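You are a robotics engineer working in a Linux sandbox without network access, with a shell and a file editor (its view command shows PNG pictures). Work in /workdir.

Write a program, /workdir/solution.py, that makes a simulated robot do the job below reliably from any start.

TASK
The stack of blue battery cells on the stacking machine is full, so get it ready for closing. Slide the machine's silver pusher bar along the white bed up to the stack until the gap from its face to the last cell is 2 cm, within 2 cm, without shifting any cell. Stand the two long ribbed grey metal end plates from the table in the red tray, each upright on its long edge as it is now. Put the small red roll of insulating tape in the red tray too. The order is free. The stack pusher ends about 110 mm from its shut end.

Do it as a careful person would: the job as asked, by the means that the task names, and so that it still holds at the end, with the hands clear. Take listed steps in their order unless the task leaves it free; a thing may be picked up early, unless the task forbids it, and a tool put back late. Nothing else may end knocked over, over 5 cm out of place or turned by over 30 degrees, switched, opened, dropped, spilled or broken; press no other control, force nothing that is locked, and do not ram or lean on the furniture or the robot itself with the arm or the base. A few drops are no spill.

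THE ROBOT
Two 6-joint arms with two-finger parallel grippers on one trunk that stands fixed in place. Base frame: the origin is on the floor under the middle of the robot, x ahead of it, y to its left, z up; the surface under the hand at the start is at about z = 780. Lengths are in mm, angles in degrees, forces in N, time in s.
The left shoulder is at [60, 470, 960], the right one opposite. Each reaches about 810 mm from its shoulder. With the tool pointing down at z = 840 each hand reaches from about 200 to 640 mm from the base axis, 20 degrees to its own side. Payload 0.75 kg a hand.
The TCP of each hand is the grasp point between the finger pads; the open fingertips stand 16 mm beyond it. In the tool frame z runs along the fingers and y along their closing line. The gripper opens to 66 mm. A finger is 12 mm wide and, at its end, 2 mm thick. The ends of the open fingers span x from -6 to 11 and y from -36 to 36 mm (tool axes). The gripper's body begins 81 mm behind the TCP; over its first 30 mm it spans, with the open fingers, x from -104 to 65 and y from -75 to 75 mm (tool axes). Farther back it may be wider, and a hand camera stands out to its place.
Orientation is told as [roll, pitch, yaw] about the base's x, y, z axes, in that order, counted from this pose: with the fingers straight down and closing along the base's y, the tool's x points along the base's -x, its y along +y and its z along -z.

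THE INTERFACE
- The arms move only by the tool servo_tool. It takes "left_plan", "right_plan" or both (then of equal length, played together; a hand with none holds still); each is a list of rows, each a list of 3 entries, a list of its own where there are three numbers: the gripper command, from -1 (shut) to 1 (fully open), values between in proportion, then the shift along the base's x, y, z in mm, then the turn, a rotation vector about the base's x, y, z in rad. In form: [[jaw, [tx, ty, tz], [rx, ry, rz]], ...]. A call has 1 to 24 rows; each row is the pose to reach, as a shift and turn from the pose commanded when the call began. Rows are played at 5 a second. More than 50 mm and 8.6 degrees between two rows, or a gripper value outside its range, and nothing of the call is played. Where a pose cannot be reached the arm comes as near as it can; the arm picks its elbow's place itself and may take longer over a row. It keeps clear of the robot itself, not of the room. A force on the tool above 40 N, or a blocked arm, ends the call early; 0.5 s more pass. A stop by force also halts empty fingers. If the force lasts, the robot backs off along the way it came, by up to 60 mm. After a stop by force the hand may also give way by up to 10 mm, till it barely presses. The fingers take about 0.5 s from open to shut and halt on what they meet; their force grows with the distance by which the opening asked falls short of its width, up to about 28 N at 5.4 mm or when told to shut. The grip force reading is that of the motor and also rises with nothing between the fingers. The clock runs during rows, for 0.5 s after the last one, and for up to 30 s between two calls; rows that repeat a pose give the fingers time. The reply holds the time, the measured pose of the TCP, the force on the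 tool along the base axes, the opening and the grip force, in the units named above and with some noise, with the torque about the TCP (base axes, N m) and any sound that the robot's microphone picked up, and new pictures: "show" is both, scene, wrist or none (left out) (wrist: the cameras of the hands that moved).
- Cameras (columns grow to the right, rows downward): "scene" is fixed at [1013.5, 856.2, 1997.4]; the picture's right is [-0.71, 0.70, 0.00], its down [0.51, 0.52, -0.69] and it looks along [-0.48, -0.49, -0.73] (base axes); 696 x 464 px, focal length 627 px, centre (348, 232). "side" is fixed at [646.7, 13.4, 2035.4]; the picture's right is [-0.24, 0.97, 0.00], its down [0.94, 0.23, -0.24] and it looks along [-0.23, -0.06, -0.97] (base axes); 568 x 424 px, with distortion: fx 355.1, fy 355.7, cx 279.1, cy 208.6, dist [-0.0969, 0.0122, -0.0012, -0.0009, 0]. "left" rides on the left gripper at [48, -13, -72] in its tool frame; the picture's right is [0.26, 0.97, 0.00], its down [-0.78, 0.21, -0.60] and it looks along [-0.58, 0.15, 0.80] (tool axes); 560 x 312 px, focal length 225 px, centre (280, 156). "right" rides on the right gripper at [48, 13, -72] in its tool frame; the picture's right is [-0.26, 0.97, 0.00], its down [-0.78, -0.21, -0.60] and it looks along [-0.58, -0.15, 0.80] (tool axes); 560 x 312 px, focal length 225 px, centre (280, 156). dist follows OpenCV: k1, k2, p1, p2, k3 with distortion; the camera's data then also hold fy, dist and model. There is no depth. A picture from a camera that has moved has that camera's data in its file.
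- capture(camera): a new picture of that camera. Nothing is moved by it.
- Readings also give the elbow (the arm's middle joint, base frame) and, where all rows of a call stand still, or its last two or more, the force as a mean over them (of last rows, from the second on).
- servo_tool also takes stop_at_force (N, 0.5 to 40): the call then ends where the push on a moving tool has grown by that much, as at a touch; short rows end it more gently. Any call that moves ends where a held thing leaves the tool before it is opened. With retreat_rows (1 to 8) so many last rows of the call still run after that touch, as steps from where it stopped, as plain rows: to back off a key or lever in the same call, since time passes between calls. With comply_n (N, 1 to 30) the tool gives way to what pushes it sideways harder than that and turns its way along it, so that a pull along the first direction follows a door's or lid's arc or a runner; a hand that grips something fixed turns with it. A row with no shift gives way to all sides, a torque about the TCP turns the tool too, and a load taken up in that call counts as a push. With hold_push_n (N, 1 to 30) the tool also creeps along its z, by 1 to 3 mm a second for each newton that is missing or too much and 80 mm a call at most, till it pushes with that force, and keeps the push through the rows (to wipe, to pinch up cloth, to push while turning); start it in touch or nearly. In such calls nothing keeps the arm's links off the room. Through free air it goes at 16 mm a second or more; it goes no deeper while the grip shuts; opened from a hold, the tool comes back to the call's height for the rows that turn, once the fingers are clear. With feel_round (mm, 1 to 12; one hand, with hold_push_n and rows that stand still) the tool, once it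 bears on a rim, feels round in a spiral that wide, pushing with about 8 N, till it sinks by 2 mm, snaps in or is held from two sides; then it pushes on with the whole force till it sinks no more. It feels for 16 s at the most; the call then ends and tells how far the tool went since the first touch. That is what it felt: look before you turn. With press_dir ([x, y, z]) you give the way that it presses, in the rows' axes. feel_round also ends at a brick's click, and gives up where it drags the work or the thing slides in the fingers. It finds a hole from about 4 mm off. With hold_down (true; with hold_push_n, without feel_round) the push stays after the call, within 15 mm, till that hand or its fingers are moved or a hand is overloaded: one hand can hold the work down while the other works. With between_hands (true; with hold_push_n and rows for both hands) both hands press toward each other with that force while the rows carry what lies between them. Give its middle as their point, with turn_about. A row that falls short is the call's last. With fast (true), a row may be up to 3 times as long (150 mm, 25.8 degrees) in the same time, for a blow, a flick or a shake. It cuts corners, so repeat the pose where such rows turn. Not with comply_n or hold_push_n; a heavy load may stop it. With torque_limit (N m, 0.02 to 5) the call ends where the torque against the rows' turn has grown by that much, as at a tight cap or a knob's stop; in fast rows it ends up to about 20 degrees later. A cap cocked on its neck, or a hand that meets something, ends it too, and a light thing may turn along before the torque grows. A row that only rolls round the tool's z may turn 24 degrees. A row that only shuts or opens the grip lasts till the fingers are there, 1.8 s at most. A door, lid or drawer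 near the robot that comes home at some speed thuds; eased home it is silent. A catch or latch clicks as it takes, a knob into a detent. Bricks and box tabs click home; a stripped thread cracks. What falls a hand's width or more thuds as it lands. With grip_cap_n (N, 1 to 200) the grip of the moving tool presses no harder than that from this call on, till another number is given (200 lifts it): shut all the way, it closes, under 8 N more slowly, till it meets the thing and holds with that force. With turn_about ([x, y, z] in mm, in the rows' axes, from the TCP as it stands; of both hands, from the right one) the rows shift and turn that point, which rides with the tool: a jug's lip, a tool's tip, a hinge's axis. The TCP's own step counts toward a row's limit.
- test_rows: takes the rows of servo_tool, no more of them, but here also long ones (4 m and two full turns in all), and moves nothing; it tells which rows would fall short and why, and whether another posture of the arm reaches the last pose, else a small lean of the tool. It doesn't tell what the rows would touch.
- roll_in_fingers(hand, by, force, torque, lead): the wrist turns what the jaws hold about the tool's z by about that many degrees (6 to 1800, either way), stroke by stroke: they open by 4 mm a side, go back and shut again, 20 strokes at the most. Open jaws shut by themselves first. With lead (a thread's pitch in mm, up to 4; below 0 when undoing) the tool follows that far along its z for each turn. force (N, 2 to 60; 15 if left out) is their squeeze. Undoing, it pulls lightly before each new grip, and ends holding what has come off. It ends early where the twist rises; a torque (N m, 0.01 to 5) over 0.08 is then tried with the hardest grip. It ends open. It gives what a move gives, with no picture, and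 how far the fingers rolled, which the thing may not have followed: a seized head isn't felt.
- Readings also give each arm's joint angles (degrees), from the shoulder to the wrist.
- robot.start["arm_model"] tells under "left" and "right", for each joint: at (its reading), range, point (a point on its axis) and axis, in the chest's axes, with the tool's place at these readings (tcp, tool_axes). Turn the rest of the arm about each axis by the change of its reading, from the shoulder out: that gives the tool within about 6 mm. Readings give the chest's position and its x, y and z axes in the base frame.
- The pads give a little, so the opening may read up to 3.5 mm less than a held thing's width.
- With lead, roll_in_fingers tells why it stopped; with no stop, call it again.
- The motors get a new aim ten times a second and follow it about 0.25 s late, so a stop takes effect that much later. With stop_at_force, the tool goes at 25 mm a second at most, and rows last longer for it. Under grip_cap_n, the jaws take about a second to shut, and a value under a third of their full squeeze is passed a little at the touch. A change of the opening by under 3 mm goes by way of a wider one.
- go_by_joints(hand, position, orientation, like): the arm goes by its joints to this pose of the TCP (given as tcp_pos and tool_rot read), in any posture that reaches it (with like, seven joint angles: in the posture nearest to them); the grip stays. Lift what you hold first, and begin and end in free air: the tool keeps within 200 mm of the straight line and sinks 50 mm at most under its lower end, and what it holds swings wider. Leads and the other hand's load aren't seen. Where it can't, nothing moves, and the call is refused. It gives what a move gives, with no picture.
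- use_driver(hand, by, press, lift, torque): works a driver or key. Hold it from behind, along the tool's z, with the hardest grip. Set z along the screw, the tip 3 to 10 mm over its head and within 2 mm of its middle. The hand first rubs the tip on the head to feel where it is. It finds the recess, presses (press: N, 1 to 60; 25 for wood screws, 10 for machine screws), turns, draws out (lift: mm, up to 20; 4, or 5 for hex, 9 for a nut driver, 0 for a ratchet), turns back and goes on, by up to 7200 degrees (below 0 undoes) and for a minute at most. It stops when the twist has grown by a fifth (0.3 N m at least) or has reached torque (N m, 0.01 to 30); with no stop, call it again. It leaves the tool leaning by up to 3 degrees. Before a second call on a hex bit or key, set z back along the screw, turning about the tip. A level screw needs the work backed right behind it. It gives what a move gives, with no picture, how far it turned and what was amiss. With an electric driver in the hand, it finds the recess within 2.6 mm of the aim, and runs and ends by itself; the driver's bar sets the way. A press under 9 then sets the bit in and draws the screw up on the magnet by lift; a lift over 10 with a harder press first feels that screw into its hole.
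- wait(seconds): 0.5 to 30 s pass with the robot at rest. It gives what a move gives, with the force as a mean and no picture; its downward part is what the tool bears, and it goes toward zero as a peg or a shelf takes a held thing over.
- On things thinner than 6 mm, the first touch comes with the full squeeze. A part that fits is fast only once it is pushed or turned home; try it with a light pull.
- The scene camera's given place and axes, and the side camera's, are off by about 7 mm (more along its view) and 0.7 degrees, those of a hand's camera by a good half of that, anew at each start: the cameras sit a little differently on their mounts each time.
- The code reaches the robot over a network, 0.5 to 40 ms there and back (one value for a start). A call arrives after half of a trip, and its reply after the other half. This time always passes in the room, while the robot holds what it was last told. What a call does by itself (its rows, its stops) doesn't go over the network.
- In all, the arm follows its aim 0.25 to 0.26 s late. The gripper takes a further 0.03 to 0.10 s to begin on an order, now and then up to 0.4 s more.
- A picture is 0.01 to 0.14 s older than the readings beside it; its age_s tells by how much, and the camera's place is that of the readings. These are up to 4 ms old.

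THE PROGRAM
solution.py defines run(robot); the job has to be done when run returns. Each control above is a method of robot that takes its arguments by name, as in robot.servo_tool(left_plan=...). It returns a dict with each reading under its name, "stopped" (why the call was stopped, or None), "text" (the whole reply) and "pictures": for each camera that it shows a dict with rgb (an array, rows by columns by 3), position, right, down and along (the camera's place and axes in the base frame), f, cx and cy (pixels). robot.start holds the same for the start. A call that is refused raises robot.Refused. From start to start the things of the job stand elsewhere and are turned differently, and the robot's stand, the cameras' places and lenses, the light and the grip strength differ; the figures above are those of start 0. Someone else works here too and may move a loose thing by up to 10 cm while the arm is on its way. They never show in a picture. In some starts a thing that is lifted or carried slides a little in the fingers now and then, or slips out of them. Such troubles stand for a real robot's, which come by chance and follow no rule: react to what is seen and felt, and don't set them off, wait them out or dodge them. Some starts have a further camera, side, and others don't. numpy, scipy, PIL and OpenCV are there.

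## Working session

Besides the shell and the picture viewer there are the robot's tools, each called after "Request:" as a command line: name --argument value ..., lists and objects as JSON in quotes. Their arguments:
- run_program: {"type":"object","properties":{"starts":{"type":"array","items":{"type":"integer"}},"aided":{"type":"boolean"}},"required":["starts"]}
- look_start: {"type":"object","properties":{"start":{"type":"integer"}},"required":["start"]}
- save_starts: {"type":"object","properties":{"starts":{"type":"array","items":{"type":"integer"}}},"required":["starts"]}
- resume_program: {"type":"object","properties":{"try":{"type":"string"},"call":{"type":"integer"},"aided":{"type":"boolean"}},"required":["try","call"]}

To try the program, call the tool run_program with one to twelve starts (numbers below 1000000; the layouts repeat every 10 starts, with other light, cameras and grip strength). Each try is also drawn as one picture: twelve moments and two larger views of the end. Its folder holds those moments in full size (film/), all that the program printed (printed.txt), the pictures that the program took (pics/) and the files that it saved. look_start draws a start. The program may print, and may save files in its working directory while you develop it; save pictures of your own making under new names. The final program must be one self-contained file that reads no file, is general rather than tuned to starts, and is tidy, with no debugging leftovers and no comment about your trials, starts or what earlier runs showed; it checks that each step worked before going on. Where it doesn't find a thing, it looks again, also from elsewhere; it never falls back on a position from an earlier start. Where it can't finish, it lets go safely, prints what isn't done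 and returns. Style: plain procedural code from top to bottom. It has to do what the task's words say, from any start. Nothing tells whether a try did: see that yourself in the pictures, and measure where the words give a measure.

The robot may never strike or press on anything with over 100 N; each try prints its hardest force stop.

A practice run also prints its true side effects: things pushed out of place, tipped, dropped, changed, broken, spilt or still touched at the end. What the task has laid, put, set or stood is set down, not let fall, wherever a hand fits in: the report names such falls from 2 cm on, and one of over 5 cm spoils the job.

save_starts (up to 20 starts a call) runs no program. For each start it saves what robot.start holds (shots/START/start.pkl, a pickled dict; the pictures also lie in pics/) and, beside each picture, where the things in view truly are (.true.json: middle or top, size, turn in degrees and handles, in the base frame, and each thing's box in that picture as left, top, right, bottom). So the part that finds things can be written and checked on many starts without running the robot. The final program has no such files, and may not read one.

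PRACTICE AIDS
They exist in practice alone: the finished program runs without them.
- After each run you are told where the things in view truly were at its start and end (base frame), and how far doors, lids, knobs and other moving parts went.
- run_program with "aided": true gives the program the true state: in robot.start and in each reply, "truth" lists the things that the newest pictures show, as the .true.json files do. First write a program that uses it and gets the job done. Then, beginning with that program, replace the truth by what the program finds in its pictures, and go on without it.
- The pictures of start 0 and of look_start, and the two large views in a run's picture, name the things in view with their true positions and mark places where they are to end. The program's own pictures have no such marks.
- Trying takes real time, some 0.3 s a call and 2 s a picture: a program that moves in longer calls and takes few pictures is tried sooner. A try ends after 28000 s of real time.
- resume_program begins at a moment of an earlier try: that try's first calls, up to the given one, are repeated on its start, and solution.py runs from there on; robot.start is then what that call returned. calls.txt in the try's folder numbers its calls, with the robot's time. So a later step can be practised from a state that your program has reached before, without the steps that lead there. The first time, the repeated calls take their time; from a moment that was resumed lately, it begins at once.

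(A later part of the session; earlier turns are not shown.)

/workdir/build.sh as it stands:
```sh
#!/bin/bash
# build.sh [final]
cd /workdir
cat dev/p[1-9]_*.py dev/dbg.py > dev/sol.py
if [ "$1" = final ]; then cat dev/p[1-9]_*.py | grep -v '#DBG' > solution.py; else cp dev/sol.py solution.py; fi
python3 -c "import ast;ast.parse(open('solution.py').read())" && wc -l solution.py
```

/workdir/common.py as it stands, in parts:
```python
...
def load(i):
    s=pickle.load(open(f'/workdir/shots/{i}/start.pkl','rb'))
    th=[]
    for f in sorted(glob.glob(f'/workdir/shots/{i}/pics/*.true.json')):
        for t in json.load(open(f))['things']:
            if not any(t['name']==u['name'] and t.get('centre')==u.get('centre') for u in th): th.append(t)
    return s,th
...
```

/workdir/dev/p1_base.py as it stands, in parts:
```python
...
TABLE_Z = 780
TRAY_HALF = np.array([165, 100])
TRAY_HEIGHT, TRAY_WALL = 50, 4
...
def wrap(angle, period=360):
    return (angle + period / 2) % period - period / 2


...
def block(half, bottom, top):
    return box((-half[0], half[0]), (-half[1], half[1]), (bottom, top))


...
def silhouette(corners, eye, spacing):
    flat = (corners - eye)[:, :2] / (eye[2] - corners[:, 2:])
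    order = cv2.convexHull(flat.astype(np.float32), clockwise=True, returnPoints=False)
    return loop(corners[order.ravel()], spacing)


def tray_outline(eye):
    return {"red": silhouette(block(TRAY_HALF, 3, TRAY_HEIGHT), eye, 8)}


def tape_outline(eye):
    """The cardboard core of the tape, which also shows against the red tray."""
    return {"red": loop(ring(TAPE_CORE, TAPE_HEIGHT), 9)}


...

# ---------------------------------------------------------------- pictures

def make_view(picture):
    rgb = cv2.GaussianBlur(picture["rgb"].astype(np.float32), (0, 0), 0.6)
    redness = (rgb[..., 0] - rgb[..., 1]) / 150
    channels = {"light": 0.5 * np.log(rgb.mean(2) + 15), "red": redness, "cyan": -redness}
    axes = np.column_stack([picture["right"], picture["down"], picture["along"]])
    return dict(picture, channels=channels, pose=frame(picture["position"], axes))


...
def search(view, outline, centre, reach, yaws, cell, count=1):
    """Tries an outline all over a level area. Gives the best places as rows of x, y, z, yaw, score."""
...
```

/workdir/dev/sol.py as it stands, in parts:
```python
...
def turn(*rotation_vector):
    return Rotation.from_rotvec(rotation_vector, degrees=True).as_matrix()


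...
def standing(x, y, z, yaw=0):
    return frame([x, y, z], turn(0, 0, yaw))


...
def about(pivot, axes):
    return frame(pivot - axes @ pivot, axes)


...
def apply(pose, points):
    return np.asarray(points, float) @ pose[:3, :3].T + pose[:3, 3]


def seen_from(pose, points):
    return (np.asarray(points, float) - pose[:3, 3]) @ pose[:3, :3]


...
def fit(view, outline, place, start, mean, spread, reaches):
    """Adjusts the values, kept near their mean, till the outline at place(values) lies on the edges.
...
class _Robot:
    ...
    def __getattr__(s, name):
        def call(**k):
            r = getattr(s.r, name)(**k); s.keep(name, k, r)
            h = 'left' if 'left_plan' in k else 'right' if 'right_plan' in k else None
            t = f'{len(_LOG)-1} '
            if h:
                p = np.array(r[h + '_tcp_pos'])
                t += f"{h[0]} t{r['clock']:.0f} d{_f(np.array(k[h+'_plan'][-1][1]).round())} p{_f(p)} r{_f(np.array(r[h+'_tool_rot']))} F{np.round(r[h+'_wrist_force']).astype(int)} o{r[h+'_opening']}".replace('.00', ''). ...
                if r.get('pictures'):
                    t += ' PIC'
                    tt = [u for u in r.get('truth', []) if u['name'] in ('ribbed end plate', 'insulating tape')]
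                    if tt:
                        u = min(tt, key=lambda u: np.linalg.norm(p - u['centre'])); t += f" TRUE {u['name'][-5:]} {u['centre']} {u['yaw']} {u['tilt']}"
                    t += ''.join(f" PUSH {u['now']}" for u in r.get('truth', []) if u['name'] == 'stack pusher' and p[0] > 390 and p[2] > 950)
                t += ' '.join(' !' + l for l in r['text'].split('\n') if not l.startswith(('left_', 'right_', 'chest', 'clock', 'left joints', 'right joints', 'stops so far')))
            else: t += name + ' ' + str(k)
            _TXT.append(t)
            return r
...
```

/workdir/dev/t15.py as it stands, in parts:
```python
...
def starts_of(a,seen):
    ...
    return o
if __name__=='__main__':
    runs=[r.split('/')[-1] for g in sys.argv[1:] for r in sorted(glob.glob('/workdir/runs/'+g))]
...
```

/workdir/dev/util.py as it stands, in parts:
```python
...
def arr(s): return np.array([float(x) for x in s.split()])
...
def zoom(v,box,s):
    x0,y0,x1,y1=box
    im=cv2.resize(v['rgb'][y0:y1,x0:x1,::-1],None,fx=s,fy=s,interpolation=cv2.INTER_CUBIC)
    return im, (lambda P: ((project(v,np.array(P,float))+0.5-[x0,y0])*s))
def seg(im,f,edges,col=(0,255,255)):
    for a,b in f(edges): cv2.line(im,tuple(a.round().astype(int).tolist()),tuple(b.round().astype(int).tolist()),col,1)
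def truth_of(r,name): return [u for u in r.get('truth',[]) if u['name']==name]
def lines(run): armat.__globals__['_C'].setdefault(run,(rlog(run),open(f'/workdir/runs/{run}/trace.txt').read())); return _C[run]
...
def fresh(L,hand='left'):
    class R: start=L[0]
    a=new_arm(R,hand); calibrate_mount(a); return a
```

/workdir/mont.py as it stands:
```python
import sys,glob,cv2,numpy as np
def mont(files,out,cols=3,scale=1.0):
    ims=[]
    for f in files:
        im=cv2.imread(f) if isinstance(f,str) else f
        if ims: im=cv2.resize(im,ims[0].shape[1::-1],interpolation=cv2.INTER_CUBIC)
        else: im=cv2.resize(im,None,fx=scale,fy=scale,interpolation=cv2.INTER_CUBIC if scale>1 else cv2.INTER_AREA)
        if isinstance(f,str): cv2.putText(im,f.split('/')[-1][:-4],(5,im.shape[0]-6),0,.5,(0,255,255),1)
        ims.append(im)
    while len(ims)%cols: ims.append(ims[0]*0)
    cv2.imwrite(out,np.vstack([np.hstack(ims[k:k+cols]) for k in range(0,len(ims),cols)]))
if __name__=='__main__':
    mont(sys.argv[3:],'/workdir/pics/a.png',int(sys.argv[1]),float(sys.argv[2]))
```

View /workdir/pics/a.png

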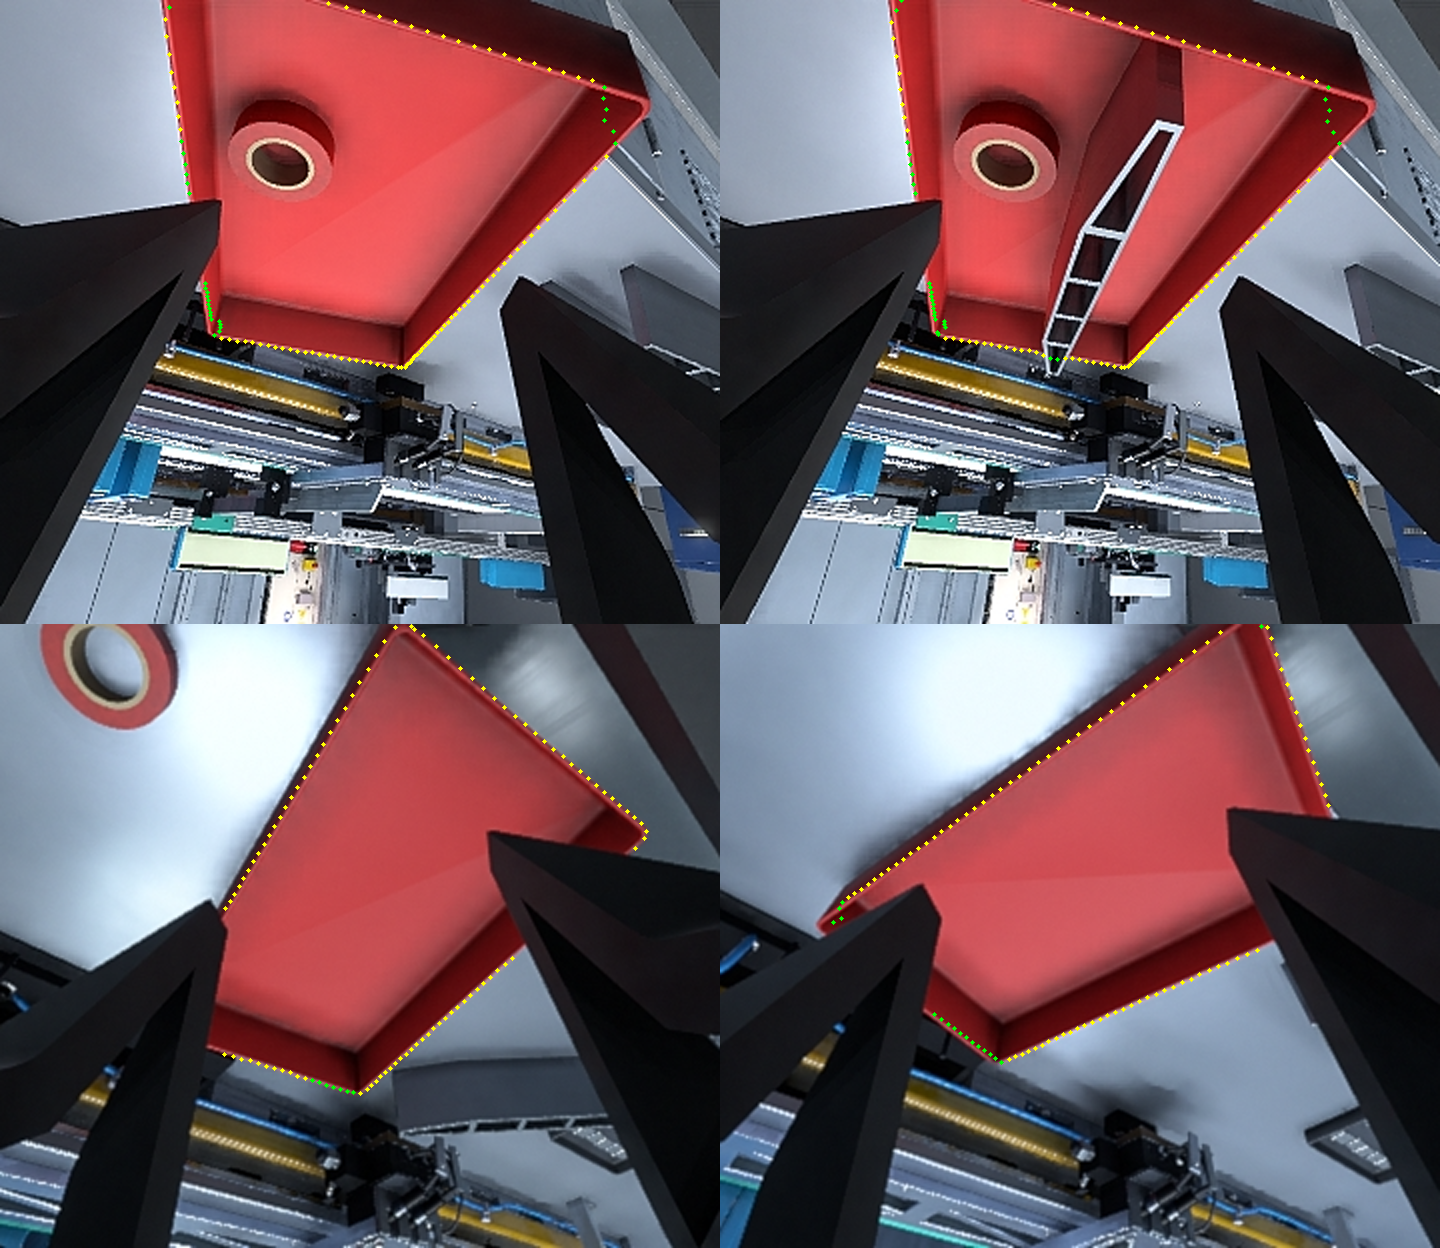

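```bash
cd /workdir && python3 - <<'E'
import re
p=open('dev/p1_base.py').read()
p=p.replace('''def tray_outline(eye):
    return {"red": silhouette(block(TRAY_HALF, 3, TRAY_HEIGHT), eye, 8)}
''','''def tray_outline(eye):
    """The outer edge of the tray's rim, and the foot of those walls whose outside shows."""
    rim = silhouette(block(TRAY_HALF, TRAY_HEIGHT, TRAY_HEIGHT), eye, 8)
    whole = silhouette(block(TRAY_HALF, 3, TRAY_HEIGHT), eye, 16)
    return {"red": np.vstack([rim, whole[whole[..., 2].min(1) < TRAY_HEIGHT - 1]])}
''')
open('dev/p1_base.py','w').write(p)
E
./build.sh; cd dev && time python3 t15.py '00[67]*' '005_start[34]' '004*'
```

```text
1002 solution.py
006_start1 r3 [340.2 72.4 783.3 89.4 -1.5 -0.9 -2.6] m0.86 s0.84 | 
006_start1 l58 [347.4 77.6 784.7 89.3 0.4 -3.1 -0.2] m1.00 s0.77 | 
006_start1 l62 [345.6 75.3 782.9 89.3 -0.1 -3.4 -0.7] m1.00 s0.89 | 
006_start1 l120 [345.6 76.7 782.8 89.3 0.1 -3.5 -0.6] m1.00 s0.90 | 
006_start1 l178 [345.1 76.1 782.1 89.3 0. -3.4 -0.6] m0.99 s0.91 | 
006_start5 r3 [414.7 57. 781. 174.2 -2.2 0.4 -0.3] m0.83 s0.69 | 
006_start5 l58 [419.5 55.3 780.9 174.2 -2.8 0.8 0.2] m1.00 s0.77 | 0.60/18
006_start5 l62 [420.9 56.2 779.6 174.2 -2.4 1.7 0.3] m0.90 s0.83 | 0.86/3
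006_start5 l124 [421. 56.1 779.3 174.2 -2.4 1.7 0.3] m0.92 s0.82 | 
006_start5 l180 [421.1 55.9 779.8 174.2 -2.5 1.7 0.3] m0.88 s0.81 | 
007_start10 r3 [395. 103.9 777.9 171.7 -0.3 -0. -2.3] m0.97 s0.68 | 0.37/11
007_start10 l57 [388.5 101.5 779.8 171.5 2.5 -1.2 0.9] m1.00 s0.72 | 
007_start10 l61 [391.2 105.8 781.2 171.5 3.2 -1.5 1.3] m1.00 s0.89 | 
007_start10 l121 [391.4 106.3 781.1 171.5 3.4 -1.4 1.2] m0.97 s0.88 | 
007_start10 l209 [391.2 104.7 780.7 171.5 3. -1.4 1.3] m0.94 s0.89 | 
007_start2 r3 [345.2 72.4 780.4 89.8 1.9 1.5 2.7] m0.84 s0.84 | 0.73/8
007_start2 l61 [346.4 72.7 779.8 89.8 0.6 -1.7 2.2] m1.00 s0.73 | 
007_start2 l65 [345.6 71.5 779.4 89.8 0.1 -2. 2. ] m1.00 s0.92 | 
007_start2 l126 [345.4 71.2 779.6 89.8 0.1 -2. 2. ] m0.99 s0.93 | 
007_start2 l189 [346. 70.2 780.1 89.8 -0.1 -2.1 2. ] m1.00 s0.91 | 
007_start3 r3 [390.9 102.1 777.8 8.4 -0.1 3.9 -1.2] m0.94 s0.67 | 
007_start3 l59 [390.6 82.7 780. 8.7 0.6 3. -6.5] m0.99 s0.67 | 
007_start3 l63 [388.4 83.8 779.4 8.7 2. 1.9 -6.8] m1.00 s0.77 | 
007_start3 l121 [387.9 85. 779.4 8.7 2.2 2.3 -6.8] m0.99 s0.72 | 
007_start3 l175 [387.7 84.4 779.7 8.7 2.1 2.1 -6.8] m0.98 s0.77 | 
007_start6 r3 [373. 40. 779.2 172.2 0. -0.8 0.4] m0.84 s0.72 | 
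007_start6 l51 [369.3 47.6 781.7 172.3 0.7 -2.4 -2.2] m1.00 s0.70 | 0.45/64
007_start6 l55 [370.2 48.1 782. 172.3 0.3 -2.8 -2.1] m1.00 s0.84 | 
007_start6 l118 [370.4 47.5 782.1 172.3 0.1 -2.8 -2.2] m0.99 s0.83 | 
007_start6 l171 [370.3 48. 781.8 172.3 0.1 -2.8 -2.1] m0.98 s0.83 | 
007_start7 r3 [399.4 44.8 777.4 165. 1. -0.5 0.2] m0.99 s0.75 | 
007_start7 l57 [398.8 49.4 780.2 164.9 -1.7 2.3 1.5] m1.00 s0.67 | 
007_start7 l61 [398.4 52.6 779.9 164.9 -0.8 2.6 1.7] m1.00 s0.86 | 
007_start7 l116 [399.2 52.4 780. 164.9 -0.8 2.5 1.7] m0.98 s0.82 | 
007_start7 l171 [399.4 51.6 780. 164.9 -1. 2.6 1.7] m0.97 s0.83 | 
007_start8 r3 [383.5 64.2 780.8 23.3 -2.8 -2.8 5.9] m1.00 s0.66 | 
007_start8 l57 [388.9 61.8 779.3 23.5 -0.9 3.5 2.6] m0.99 s0.63 | 
007_start8 l61 [385.4 57.9 785.1 23.4 -0.7 3.8 3.2] m0.97 s0.76 | 0.63/32 0.63/32
007_start8 l127 [385.7 57.4 785.1 23.4 -0.9 3.7 3.2] m0.95 s0.75 | 0.61/33 0.61/22
007_start8 l185 [385.9 56.6 784.6 23.5 -1.1 3.7 3. ] m0.92 s0.77 | 0.50/28 0.50/37
005_start3 r3 [390.8 101.8 777.2 8.4 -0.2 4. -1.2] m0.95 s0.67 | 0.29/43
005_start3 l65 [389.7 83.2 780. 8.7 0.5 3.1 -6.6] m1.00 s0.67 | 
005_start3 l69 [387.8 85.7 779.8 8.7 1.8 1.9 -7.1] m1.00 s0.78 | 
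005_start3 l123 [388.2 86. 779.6 8.7 1.8 2.1 -7. ] m1.00 s0.77 | 
005_start4 r3 [411.2 101.6 778.7 172.1 -2.6 -5.1 0.5] m1.00 s0.66 | 0.58/30 0.54/31 0.54/28
005_start4 l63 [411.4 111.8 780.9 172.1 -1.4 0.2 -0.8] m1.00 s0.69 | 
005_start4 l67 [414.7 116.8 781.1 172.1 -0.3 -0.2 -0.5] m1.00 s0.89 | 0.52/55 0.57/55
005_start4 l122 [415.2 116.7 781.1 172.1 -0.3 -0.2 -0.5] m0.97 s0.88 | 
005_start4 l175 [414.5 115.4 780.9 172.1 -0.6 -0.1 -0.5] m0.98 s0.91 | 
004_start0 r3 [394.5 102.2 778.1 172.1 -0.5 -0. -2. ] m1.00 s0.64 | 0.61/23 0.60/24 0.62/23
004_start0 l156 [390. 102. 780.1 171.9 2.7 -1.7 1.3] m0.99 s0.80 | 0.57/55
004_start9 r3 [403.7 23.2 780.8 17.7 0.4 1.2 -0.2] m1.00 s0.70 | 
004_start9 l142 [398.1 27. 779.1 17.7 2.7 -0.5 -0.2] m0.88 s0.72 | 
real	0m19.151s
user	0m34.119s
sys	0m1.929s
```

```bash
cd /workdir/dev && cat > t16.py <<'E'
from util import *
from t15 import starts_of
def rim(eye): return {"red": silhouette(block(TRAY_HALF, TRAY_HEIGHT, TRAY_HEIGHT), eye, 8)}
ims=[]
for run,i,hand in (('007_start2',3,'right'),('006_start1',3,'right'),('007_start6',3,'right'),('006_start5',62,'left'),('007_start8',61,'left'),('004_start9',142,'left')):
    L,T=lines(run); a=fresh(L,hand); seen=arr(re.findall(r'scene tray \[(.*?)\]',T)[0]); a['reply']=L[i]
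    view,pivot,middle,starts=starts_of(a,seen)
    pl=lambda each: about(pivot, turn(*-each[4:])) @ standing(*each[:4])
    v,m,sh=max((fit(view,rim,pl,s[:7],[*middle, seen[3], 0, 0, 0],[40, 40, 4, 0.7, 4, 4, 3],(8,5,3,2,2)) for s in starts[:3]),key=lambda e:e[1])
    print(run,v,m,sh,truth_of(L[0],'reject tray')[0]['centre'])
    b=(100,0,460,200); im,f=zoom(view,b,2.0)
    seg(im,f,apply(pl(v),tray_outline(seen_from(pl(v),view['pose'][:3,3]))['red'][::2]),(255,255,0)); ims.append(im)
mont(ims,'/workdir/pics/a.png',2,1)
E
python3 t16.py
```

```text
007_start2 [345.1  72.5 780.3  89.8   1.9   1.5   2.7] 1.0 0.8560606060606061 [345.0, 70.0, 805.0]
006_start1 [340.2  71.5 783.2  89.5  -1.6  -0.9  -2.7] 1.0 0.8560606060606061 [345.0, 70.0, 805.0]
007_start6 [373.4  40.5 779.6 172.2   0.2  -0.9   0.4] 1.0 0.7045454545454546 [371.0, 45.0, 805.0]
006_start5 [420.7  56.  779.3 174.2  -2.5   1.8   0.3] 0.9910714285714286 0.8484848484848485 [417.0, 54.0, 805.0]
007_start8 [385.3  58.  785.2  23.4  -0.6   3.8   3.2] 1.0 0.8181818181818182 [387.0, 65.0, 805.0]
004_start9 [399.8  24.  780.7  17.7   1.8  -0.8  -0.2] 0.989247311827957 0.7045454545454546 [404.0, 22.0, 805.0]
```

View /workdir/pics/a.png

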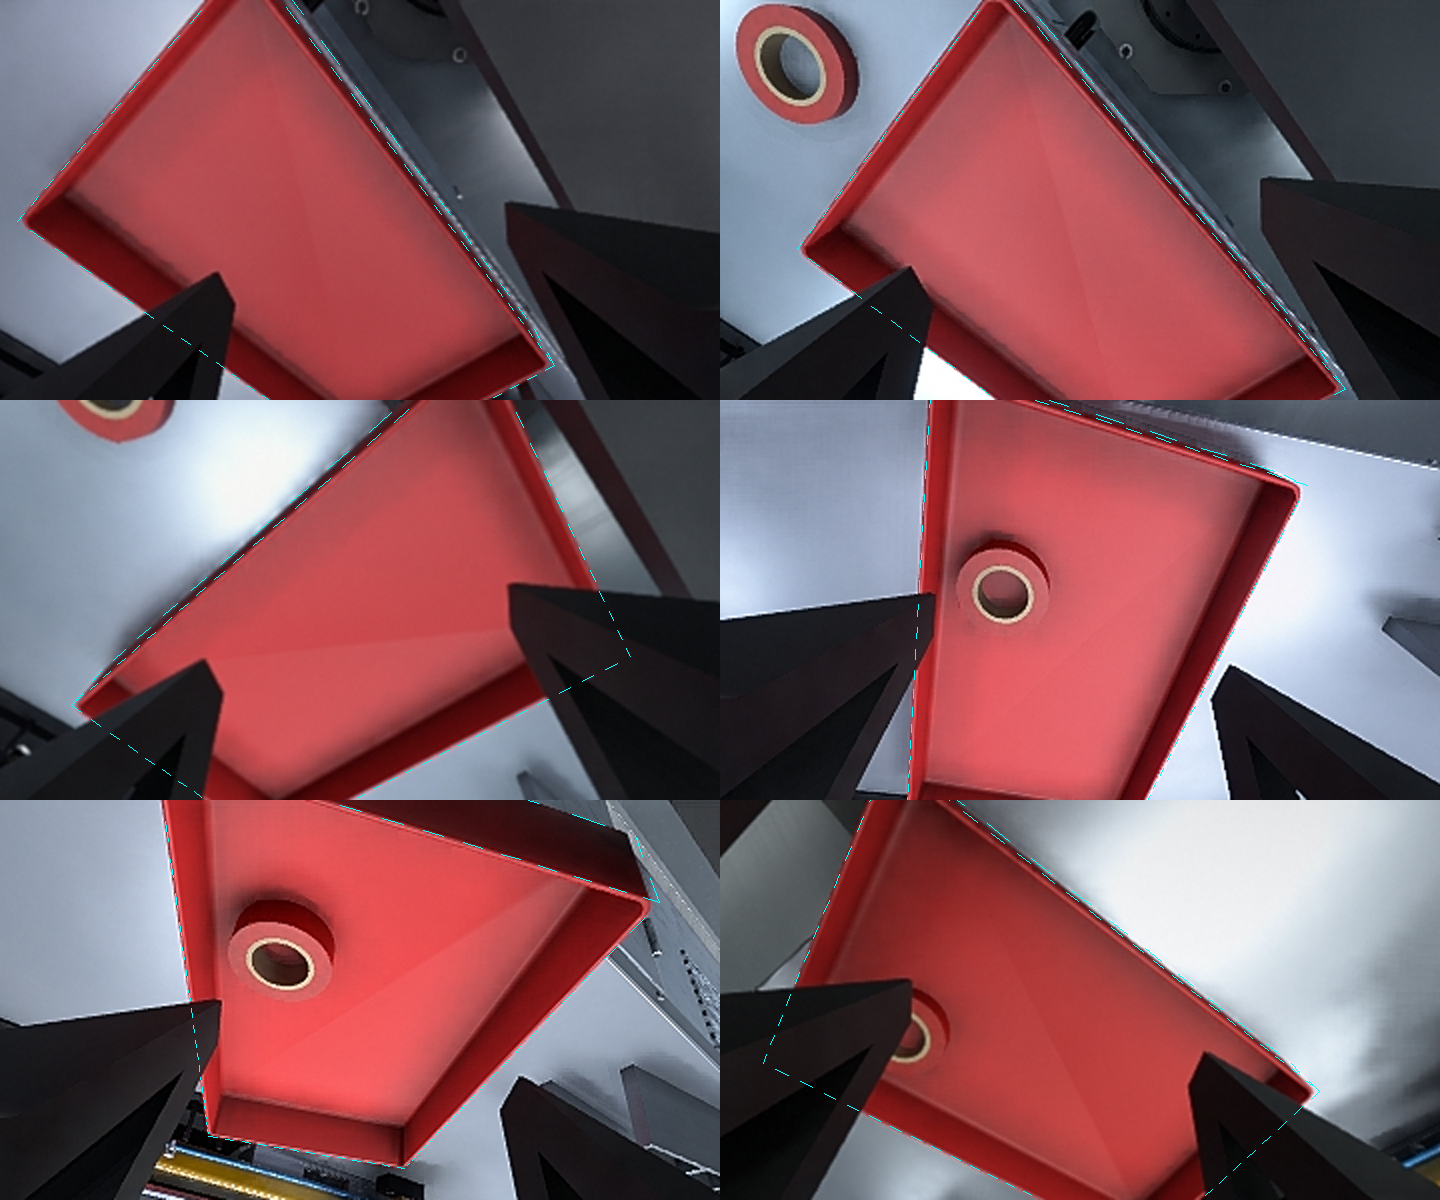

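```bash
cd /workdir && python3 - <<'E'
p=open('dev/p1_base.py').read()
a=p.index('def tray_outline'); b=p.index('def tape_outline')
p=p[:a]+'''def tray_outline(eye):
    """The outer edge of the tray's rim."""
    return {"red": silhouette(block(TRAY_HALF, TRAY_HEIGHT, TRAY_HEIGHT), eye, 8)}


'''+p[b:]
open('dev/p1_base.py','w').write(p)
E
./build.sh; cd dev && time python3 t15.py '00[67]*' '005_start[34]' '004*' | awk '{ if ($0 ~ /\| ./ || $0 !~ /m(1.00|0.9[5-9])/) print }'
cat > t17.py <<'E'
from util import *
from common import load
from multiprocessing import Pool
def one(i):
    s,th=load(i); v=make_view(s['pictures']['scene'])
    tr=[t for t in th if t['name']=='reject tray'][0]; tp=[t for t in th if t['name']=='insulating tape'][0]
    f=search(v, tray_outline, [400, 0, TABLE_Z], (250, 600), np.arange(0, 180, 3), 5,6)
    q,m,sh=fit(v, tray_outline, lambda values: standing(*values), f[0,:4], f[0,:4], [20,20,15,5], (4, 2, 2))
    o=f"{i} tray sc{f[0,4]:.2f} {f[1:,4].max():.2f} err{q[:3]-tr['centre']+[0,0,25]} {wrap(q[3]-tr['yaw'],180):.1f} m{m:.2f}"
    for ol in (whole_tape_outline,tape_outline):
        g=search(v, ol, [400, 0, TABLE_Z], (250, 600), [0], 2,2); o+=f" | tape {g[0,4]:.2f} {g[1,4]:.2f} {np.linalg.norm(g[0,:2]-tp['centre'][:2]):.0f}"
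    return o
if __name__=='__main__':
    for o in Pool(2).map(one,range(20)): print(re.sub(' +',' ',o))
E
python3 t17.py
```

```text
1000 solution.py
006_start5 l58 [419.4 55. 781.1 174.2 -2.9 0.8 0.2] m1.00 s0.77 | 0.56/20
007_start10 l209 [391.2 104.7 780.7 171.5 3. -1.4 1.3] m0.94 s0.89 | 
007_start6 l51 [369.3 47.6 781.7 172.3 0.7 -2.4 -2.2] m1.00 s0.70 | 0.50/63
007_start8 l185 [385.9 56.7 784.6 23.5 -1.1 3.7 3. ] m0.94 s0.83 | 0.54/28 0.52/36
005_start4 r3 [412. 102.5 779.9 172.1 -2.3 -5.3 0.5] m1.00 s0.65 | 0.80/19
005_start4 l67 [414.7 116.8 781.1 172.1 -0.3 -0.2 -0.5] m1.00 s0.89 | 0.61/55
004_start0 l156 [390. 102. 780.1 171.9 2.7 -1.7 1.3] m0.99 s0.80 | 0.57/55
0 tray sc0.95 0.73 err[13.1 9.9 5.8] 0.2 m0.75 | tape 0.96 0.36 14 | tape 0.96 0.44 14
1 tray sc0.90 0.67 err[-14.3 2.7 -1.3] -0.2 m0.92 | tape 0.79 0.30 16 | tape 0.93 0.56 16
2 tray sc0.95 0.83 err[-5.7 15.4 8.2] 0.4 m0.61 | tape 0.94 0.29 13 | tape 0.93 0.46 11
3 tray sc0.96 0.83 err[10.4 1.4 -1.1] -0.8 m0.81 | tape 0.96 0.36 12 | tape 0.96 0.46 12
4 tray sc0.95 0.81 err[ 13.8 4.8 -11.5] -0.9 m0.96 | tape 0.93 0.30 23 | tape 0.96 0.56 23
5 tray sc0.97 0.82 err[13.1 35.9 -1.3] -0.7 m0.89 | tape 0.97 0.34 42 | tape 0.97 0.51 42
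6 tray sc0.93 0.75 err[ 2.5 17.8 8.2] -0.7 m0.78 | tape 0.95 0.33 13 | tape 0.94 0.48 12
7 tray sc0.97 0.75 err[ 7.7 -7. -0.5] 0.0 m0.90 | tape 0.96 0.35 10 | tape 0.97 0.47 10
8 tray sc0.95 0.83 err[22.7 35.9 7.4] -0.5 m0.77 | tape 0.83 0.32 34 | tape 0.94 0.51 36
9 tray sc0.97 0.75 err[15. -4.3 3.7] -1.2 m1.00 | tape 0.95 0.34 7 | tape 0.98 0.45 7
10 tray sc0.95 0.69 err[-1.9 -2.1 3.8] -0.4 m0.89 | tape 0.97 0.35 8 | tape 0.97 0.48 8
11 tray sc0.90 0.68 err[-17.6 -13.8 4.7] 0.5 m0.96 | tape 0.97 0.34 26 | tape 0.97 0.47 27
12 tray sc0.93 0.88 err[20.9 7.5 -8.9] 0.3 m0.98 | tape 0.95 0.28 37 | tape 0.97 0.54 38
13 tray sc0.93 0.73 err[6.5 0.5 8.5] -0.9 m0.82 | tape 0.96 0.35 11 | tape 0.97 0.49 11
14 tray sc0.96 0.77 err[10.3 3.7 -1.6] -0.7 m0.98 | tape 0.94 0.32 11 | tape 0.95 0.45 11
15 tray sc0.93 0.73 err[-1. 23.1 -2.3] -0.1 m0.85 | tape 0.95 0.33 30 | tape 0.94 0.54 30
16 tray sc0.97 0.74 err[ 4.5 15.3 4.7] -0.2 m0.83 | tape 0.96 0.40 21 | tape 0.98 0.52 19
17 tray sc0.94 0.83 err[-12.6 -5.4 7.2] -0.2 m0.94 | tape 0.96 0.35 24 | tape 0.98 0.52 26
18 tray sc0.93 0.73 err[-0.5 14.9 9.8] -0.4 m0.94 | tape 0.83 0.35 11 | tape 0.95 0.49 13
19 tray sc0.95 0.84 err[18.3 31.5 13.2] 0.8 m0.92 | tape 0.94 0.34 20 | tape 0.94 0.46 20
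real	0m15.893s
user	0m27.943s
sys	0m1.772s
```

```bash
cd /workdir/dev && cat > t18.py <<'E'
from util import *
from common import load
from multiprocessing import Pool
def sil(eye): return {"red": silhouette(block(TRAY_HALF, 3, TRAY_HEIGHT), eye, 8)}
def one(i):
    s,th=load(i); v=make_view(s['pictures']['scene']); o=str(i)
    tr=[t for t in th if t['name']=='reject tray'][0]
    for ol in (tray_outline,sil):
        f=search(v, ol, [400, 0, TABLE_Z], (250, 600), np.arange(0, 180, 3), 5,1)
        q,m,sh=fit(v, ol, lambda values: standing(*values), f[0,:4], f[0,:4], [20,20,15,5], (4, 2, 2))
        o+=f" | sc{f[0,4]:.2f} err{q[:3]-tr['centre']+[0,0,25]} {wrap(q[3]-tr['yaw'],180):.1f} m{m:.2f}"
    return o
if __name__=='__main__':
    for o in Pool(2).map(one,range(20)): print(re.sub(' +',' ',o))
E
python3 t18.py
```

```text
0 | sc0.95 err[13.1 9.9 5.8] 0.2 m0.75 | sc0.96 err[ 7.2 3.6 -1.8] 0.1 m0.99
1 | sc0.90 err[-14.3 2.7 -1.3] -0.2 m0.92 | sc0.91 err[-19.9 -2.3 -4.7] -0.4 m0.86
2 | sc0.95 err[-5.7 15.4 8.2] 0.4 m0.61 | sc0.97 err[-13.3 4.9 -2.5] 0.1 m0.97
3 | sc0.96 err[10.4 1.4 -1.1] -0.8 m0.81 | sc0.97 err[ -4.6 -2.3 -17.7] -0.7 m0.98
4 | sc0.95 err[ 13.8 4.8 -11.5] -0.9 m0.96 | sc0.92 err[ 8.4 5.3 -15.1] -0.8 m0.90
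5 | sc0.97 err[13.1 35.9 -1.3] -0.7 m0.89 | sc0.97 err[ -0.6 37.1 -16.4] -0.8 m0.97
6 | sc0.93 err[ 2.5 17.8 8.2] -0.7 m0.78 | sc0.98 err[-8.9 8.3 -2.8] -0.7 m1.00
7 | sc0.97 err[ 7.7 -7. -0.5] 0.0 m0.90 | sc0.97 err[ -6.1 -4.3 -16.4] 0.1 m0.97
8 | sc0.95 err[22.7 35.9 7.4] -0.5 m0.77 | sc0.93 err[ -4.6 8.5 -18.4] -0.4 m0.96
9 | sc0.97 err[15. -4.3 3.7] -1.2 m1.00 | sc0.96 err[13. -2.5 0.8] -1.2 m0.95
10 | sc0.95 err[-1.9 -2.1 3.8] -0.4 m0.89 | sc0.96 err[ -7.9 -11.1 -5.9] -0.3 m0.97
11 | sc0.90 err[-17.6 -13.8 4.7] 0.5 m0.96 | sc0.98 err[-14.7 -13.2 10.9] 0.3 m0.99
12 | sc0.93 err[20.9 7.5 -8.9] 0.3 m0.98 | sc0.96 err[ 18.7 7.1 -10.3] 0.0 m0.99
13 | sc0.93 err[6.5 0.5 8.5] -0.9 m0.82 | sc0.98 err[ -2.1 -12. -3.6] -0.9 m0.99
14 | sc0.96 err[10.3 3.7 -1.6] -0.7 m0.98 | sc0.96 err[ 1.9 3.4 -9.1] -0.7 m0.99
15 | sc0.93 err[-1. 23.1 -2.3] -0.1 m0.85 | sc0.94 err[-11. 13.7 -11.7] -0.2 m0.99
16 | sc0.97 err[ 4.5 15.3 4.7] -0.2 m0.83 | sc0.96 err[ -3.4 27. -12.4] -0.2 m0.98
17 | sc0.94 err[-12.6 -5.4 7.2] -0.2 m0.94 | sc0.98 err[-20.3 -5.5 0.1] -0.1 m0.93
18 | sc0.93 err[-0.5 14.9 9.8] -0.4 m0.94 | sc0.98 err[-4.6 7. 3.7] -0.5 m0.92
19 | sc0.95 err[18.3 31.5 13.2] 0.8 m0.92 | sc0.95 err[ 0.4 -8.2 -16.5] 0.7 m1.00
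```

```bash
cd /workdir && awk '/# stack/{f=1} f' runs/007_start7/trace.txt | cut -c1-170 | head -48; echo; awk '/# stack/{f=1} f' runs/007_start8/trace.txt | cut -c1-170 | head -40
```

```text
   # stack [0.00 -168.0 -18.0] 0.56 [940.6 81.0 877.5 -0.07 -0.80 -1.0 0.63] 0.62 0.72
   # pusher [0.64 144.4 -4.1] 1.00 0.96 1.00
228 l t271 d[127 72 -70.0] p[665.3 306.5 1026.0] r[4.8 -47.7 -5.5] F[2 0 6] o65.8
229 l t272 d[17 0 -18.0] p[679.5 306.9 1000.2] r[5.2 -47.2 -5.8] F[-21   6  -2] o65.8
230 l t273 d[3 -0 -10.0] p[683.9 306.8 993.4] r[5.1 -47.7 -5.8] F[-9  3  3] o65.8
231 l t274 d[-2 -0 -21.0] p[683.6 307.1 975.6] r[5 -48.1 -5.6] F[ 4 -2  6] o65.8
232 l t275 d[-2 -0 -21.0] p[682.6 307.5 955.3] r[5 -48.2 -5.4] F[ 3 -1  8] o65.8
233 l t279 d[0 0 0] p[680.7 301.1 952.4] r[4.7 -48.3 -5.7] F[ 0 -1  5] o4.7
234 l t280 d[0 0 0] p[681.1 304 952.2] r[4.8 -48.2 -5.5] F[0 0 4] o11.3
235 l t281 d[-3 -14 0] p[678.8 297.6 951.6] r[5 -48.2 -5.6] F[-4  4  2] o11.5
236 l t282 d[-5 -23 1.0] p[677.8 296.7 950.8] r[6.2 -47.6 -5.1] F[-18  18  -1] o13.1
237 l t284 d[-7 -36 1.0] p[677.6 273 951.4] r[7.2 -47.8 -4.9] F[-13  24  -1] o13.9
238 l t285 d[-10 -27 1.0] p[670.1 249.6 951.4] r[7.4 -47.9 -4.7] F[-14  26  -1] o14.0
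239 l t286 d[-6 -18 1.0] p[664.3 229.4 951.5] r[7.5 -47.8 -4.8] F[-13  26  -1] o13.8
240 l t287 d[-4 -12 1.0] p[661.4 217.1 952.0] r[7.6 -47.8 -4.8] F[-14  27  -3] o13.9
241 l t288 d[-5 -14 0] p[657.6 204.2 952.2] r[7.6 -47.8 -4.7] F[-14  28  -2] o14.0
242 l t289 d[-4 -16 0] p[654.5 187.2 952.8] r[7.6 -47.9 -4.7] F[-15  28  -3] o13.9
243 l t290 d[-5 -14 -1.0] p[652.2 175.9 952.8] r[7.7 -48 -4.6] F[-15  30  -2] o14.0
244 l t291 d[-2 -2 -1.0] p[649.1 169.1 952.5] r[7.5 -48.1 -4.8] F[-12  27  -1] o13.8
245 l t292 d[1 5 -0] p[648.8 167.7 951.8] r[7.5 -48.3 -4.9] F[18  1  7] o13.9
246 l t292 d[1 6 0] p[646.5 167.1 947.1] r[7.3 -48.1 -5.2] F[26 -5  5] o13.4
247 l t293 d[3 7 5.0] p[646.4 167.3 947.0] r[7.2 -47.7 -5.6] F[14 -2  2] o13.3
248 l t294 d[10 21 0] p[646.8 168.8 942.4] r[6.1 -47 -6.5] F[ 18 -14   2] o10.9
249 l t295 d[0 0 0] p[652 185 945.8] r[7.6 -46.8 -6.7] F[8 0 3] o63.7
250 l t297 d[-15 0 80.0] p[632.8 167 1009.6] r[6.7 -45.8 -7.1] F[ 0  1 -9] o65.9
251 l t298 d[-211 -76 52.0] p[423 86.6 1072.0] r[6.1 -20.5 -18.7] F[ 1  1 -8] o65.9
252 l t299 d[0 0 0] p[422.3 86.3 1072.8] r[6 -20.4 -18.7] F[ 2 -1 -8] o65.9 PIC TRUE plate [410.0, 107.0, 820.0] 76.0 0 PUSH -12.7
   # stack [0.00 -15.0 -15.0] 0.70 [947.6 74.9 877.5 -0.03 0.89 -1.5 0.28] 0.73 1.00
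   # pusher [-0.26 16.2 -7.2] 0.89 0.66 1.00
253 l t303 d[-130 339 5.0] p[294.6 429.9 1100.2] r[3.5 -3.2 -1.8] F[11 -2  6] o65.9

   # stack [20.0 -165.0 -24.0] 0.62 [952.1 92.0 878.1 -0.15 -0.57 -1.2 1.3] 0.67 0.72
   # pusher [-0.22 143.1 4.3] 1.00 0.91 1.00
189 l t199 d[138 82 -70.0] p[671 313.7 1025.5] r[2.9 -47.9 -5.2] F[-4  2  4] o65.9
190 l t200 d[22 3 -18.0] p[692.3 318.9 1001.7] r[3.1 -47.4 -5.3] F[-21   6  -2] o65.9
191 l t201 d[1 -2 -11.0] p[696.8 318 997.1] r[2.9 -48.3 -5.0] F[ 4 -1  6] o65.9
192 l t203 d[-3 -1 -24.0] p[694.5 318.7 972.6] r[2.9 -48.2 -4.9] F[ 4 -1  6] o65.9
193 l t204 d[-1 -2 -18.0] p[694 317 955.8] r[2.8 -48.3 -4.8] F[4 0 6] o65.9
194 l t210 d[0 0 0] p[688.9 297.4 952.3] r[3 -48.2 -7.2] F[-11  -2   0] o5.4
195 l t211 d[0 0 0] p[690 301.4 952.3] r[2.5 -48.3 -5.9] F[-1 -4  4] o12.7
196 l t212 d[-3 -14 0] p[689.4 300.2 951.7] r[2.6 -48.1 -6.4] F[-2  0  4] o11.7
197 l t213 d[-6 -27 1.0] p[687.3 293.8 951.7] r[3.3 -48.2 -5.7] F[-14  15   1] o12.4
198 l t215 d[-8 -35 1.0] p[687.2 277.7 952.2] r[4.7 -48.3 -5.3] F[-14  23   0] o13.2
199 l t216 d[-11 -34 0] p[682.6 256.7 951.9] r[5 -48.2 -4.3] F[-13  28  -1] o13.2
200 l t218 d[-10 -19 0] p[674 235.9 951.5] r[5 -48.2 -4.3] F[-5 26 -1] o13.1
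201 l t218 d[-5 -14 1.0] p[670.4 221.6 951.7] r[5.2 -48.1 -4.3] F[-13  30  -2] o13.2
202 l t219 d[-5 -14 1.0] p[669 209.7 951.9] r[5.3 -48.1 -4.2] F[-13  30  -2] o13.2
203 l t220 d[-7 -14 0] p[667.2 204.5 952.1] r[5.2 -48.1 -3.2] F[-11  34  -3] o13.1
204 l t222 d[-8 -14 0] p[667.2 204.3 952.2] r[5.1 -48.2 -1.7] F[-5 37 -1] o13.3
205 l t223 d[-8 0 0] p[661.2 200.7 945.6] r[5.5 -48.2 -2.0] F[34 12  2] o11.7
206 l t224 d[-2 0 7.0] p[659.5 199.9 946.5] r[5.1 -47.9 -1.4] F[27 16 -2] o13.5
207 l t225 d[-1 0 6.0] p[656.2 197.3 946.9] r[6.1 -47.3 -2.7] F[21 18  1] o12.1
208 l t226 d[3 0 5.0] p[654.2 196.2 948.3] r[6.5 -46.4 -3.2] F[-2 31 -9] o12.8
209 l t228 d[28 69 0] p[647.2 189.8 947.8] r[5.2 -46.6 -6.9] F[-14  10  -3] o11.3 !stopped in row 7 (left hand): the held thing left the tool; the commanded pose is now t
210 l t229 d[0 0 0] p[651.9 205.6 948.5] r[7.1 -46.1 -7.1] F[-16  16  -2] o64.6
211 l t230 d[-8 6 108.0] p[642.4 190.8 1033.8] r[4.1 -46.4 -7.2] F[-1  0 -8] o65.7
212 l t232 d[-199 -94 39.0] p[444.5 96.4 1085.8] r[4.1 -21.7 -18.6] F[-2  3 -9] o65.7
213 l t233 d[0 0 0] p[444.2 96.3 1086.5] r[4.1 -21.6 -18.6] F[ -2   4 -10] o65.7 PIC TRUE plate [385.0, 73.0, 820.0] -65.0 0 PUSH -37.8
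   # stack [0.00 -18.0 0.00] 0.75 [955.4 67.9 878.1 0.08 -1.1 -0.39 -0.57] 0.70 1.00
   # pusher [-0.16 40.3 -4.1] 0.94 0.64 1.00
214 l t236 d[215 87 -70.0] p[650.6 186.1 1032.0] r[2.8 -47.8 -4.6] F[-21  12  -4] o65.7
215 l t238 d[20 3 -19.0] p[673.4 188.9 1011.8] r[2.9 -48.2 -4.6] F[-25  13  -4] o65.7
216 l t239 d[-3 -0 -18.0] p[673.1 188.6 991.6] r[2.7 -48.3 -4.5] F[10 -6  6] o65.7
217 l t240 d[-3 0 -17.0] p[670.8 190.8 970.9] r[3 -48 -4.6] F[12 -9  4] o65.7
218 l t241 d[-1 -2 -16.0] p[670.3 189 963.1] r[2.5 -48.6 -4.1] F[ 8 -4  6] o65.7
219 l t242 d[-0 -0 -8.0] p[670 188.6 959.0] r[2.3 -48.9 -3.9] F[ 4 -2  6] o65.7
220 l t243 d[0 0 -3.0] p[670 188.1 956.0] r[2.3 -48.9 -3.9] F[ 5 -3  7] o65.7
221 l t248 d[0 0 0] p[668.3 184.4 951.0] r[3.4 -48.8 -5.5] F[-7  5  1] o5.4
222 l t249 d[0 0 0] p[668.1 185.5 950.2] r[2.9 -48.5 -4.7] F[-15   9  -1] o11.0
223 l t250 d[-3 -13 0] p[667.9 181.3 950.1] r[2.6 -48.7 -4.1] F[-22  18  -1] o11.6
224 l t251 d[-5 -22 0] p[671.4 180.3 949.9] r[4.2 -48.5 -3.5] F[-26  27   0] o13.0
```

```bash
cd /workdir/dev && cat > t19.py <<'E'
from util import *
L,T=lines('007_start7')
ims=[]
for i in (227,252):
    ims.append(cv2.resize(L[i]['pictures']['left']['rgb'][::-1,::-1,::-1],None,fx=1.5,fy=1.5,interpolation=cv2.INTER_CUBIC))
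from common import load
s,th=load(0)
ims.append(cv2.resize(s['pictures']['scene']['rgb'][254:464,0:376,::-1],(840,468),interpolation=cv2.INTER_CUBIC))
ims.append(cv2.resize(s['pictures']['side']['rgb'][260:416,200:480,::-1],(840,468),interpolation=cv2.INTER_CUBIC))
mont(ims,'/workdir/pics/a.png',2,1)
print([t for t in th if t['name']=='stack pusher'])
E
python3 t19.py; ls /workdir/runs/007_start7/film
```

```text
[{'name': 'stack pusher', 'centre': [788.0, 301.0, 899.0], 'handles': [[730.0, 309.0, 952.0]], 'moves': 'slides', 'axis': [0.0, -1.0, 0.0], 'now': -150.0, 'shut_open': [90.0, -500.0], 'box': [152, 164, 269, 312]}]
00_0s.png
01_13s.png
02_30s.png
03_51s.png
04_75s.png
05_98s.png
06_118s.png
07_159s.png
08_204s.png
09_241s.png
10_272s.png
11_303s.png
```

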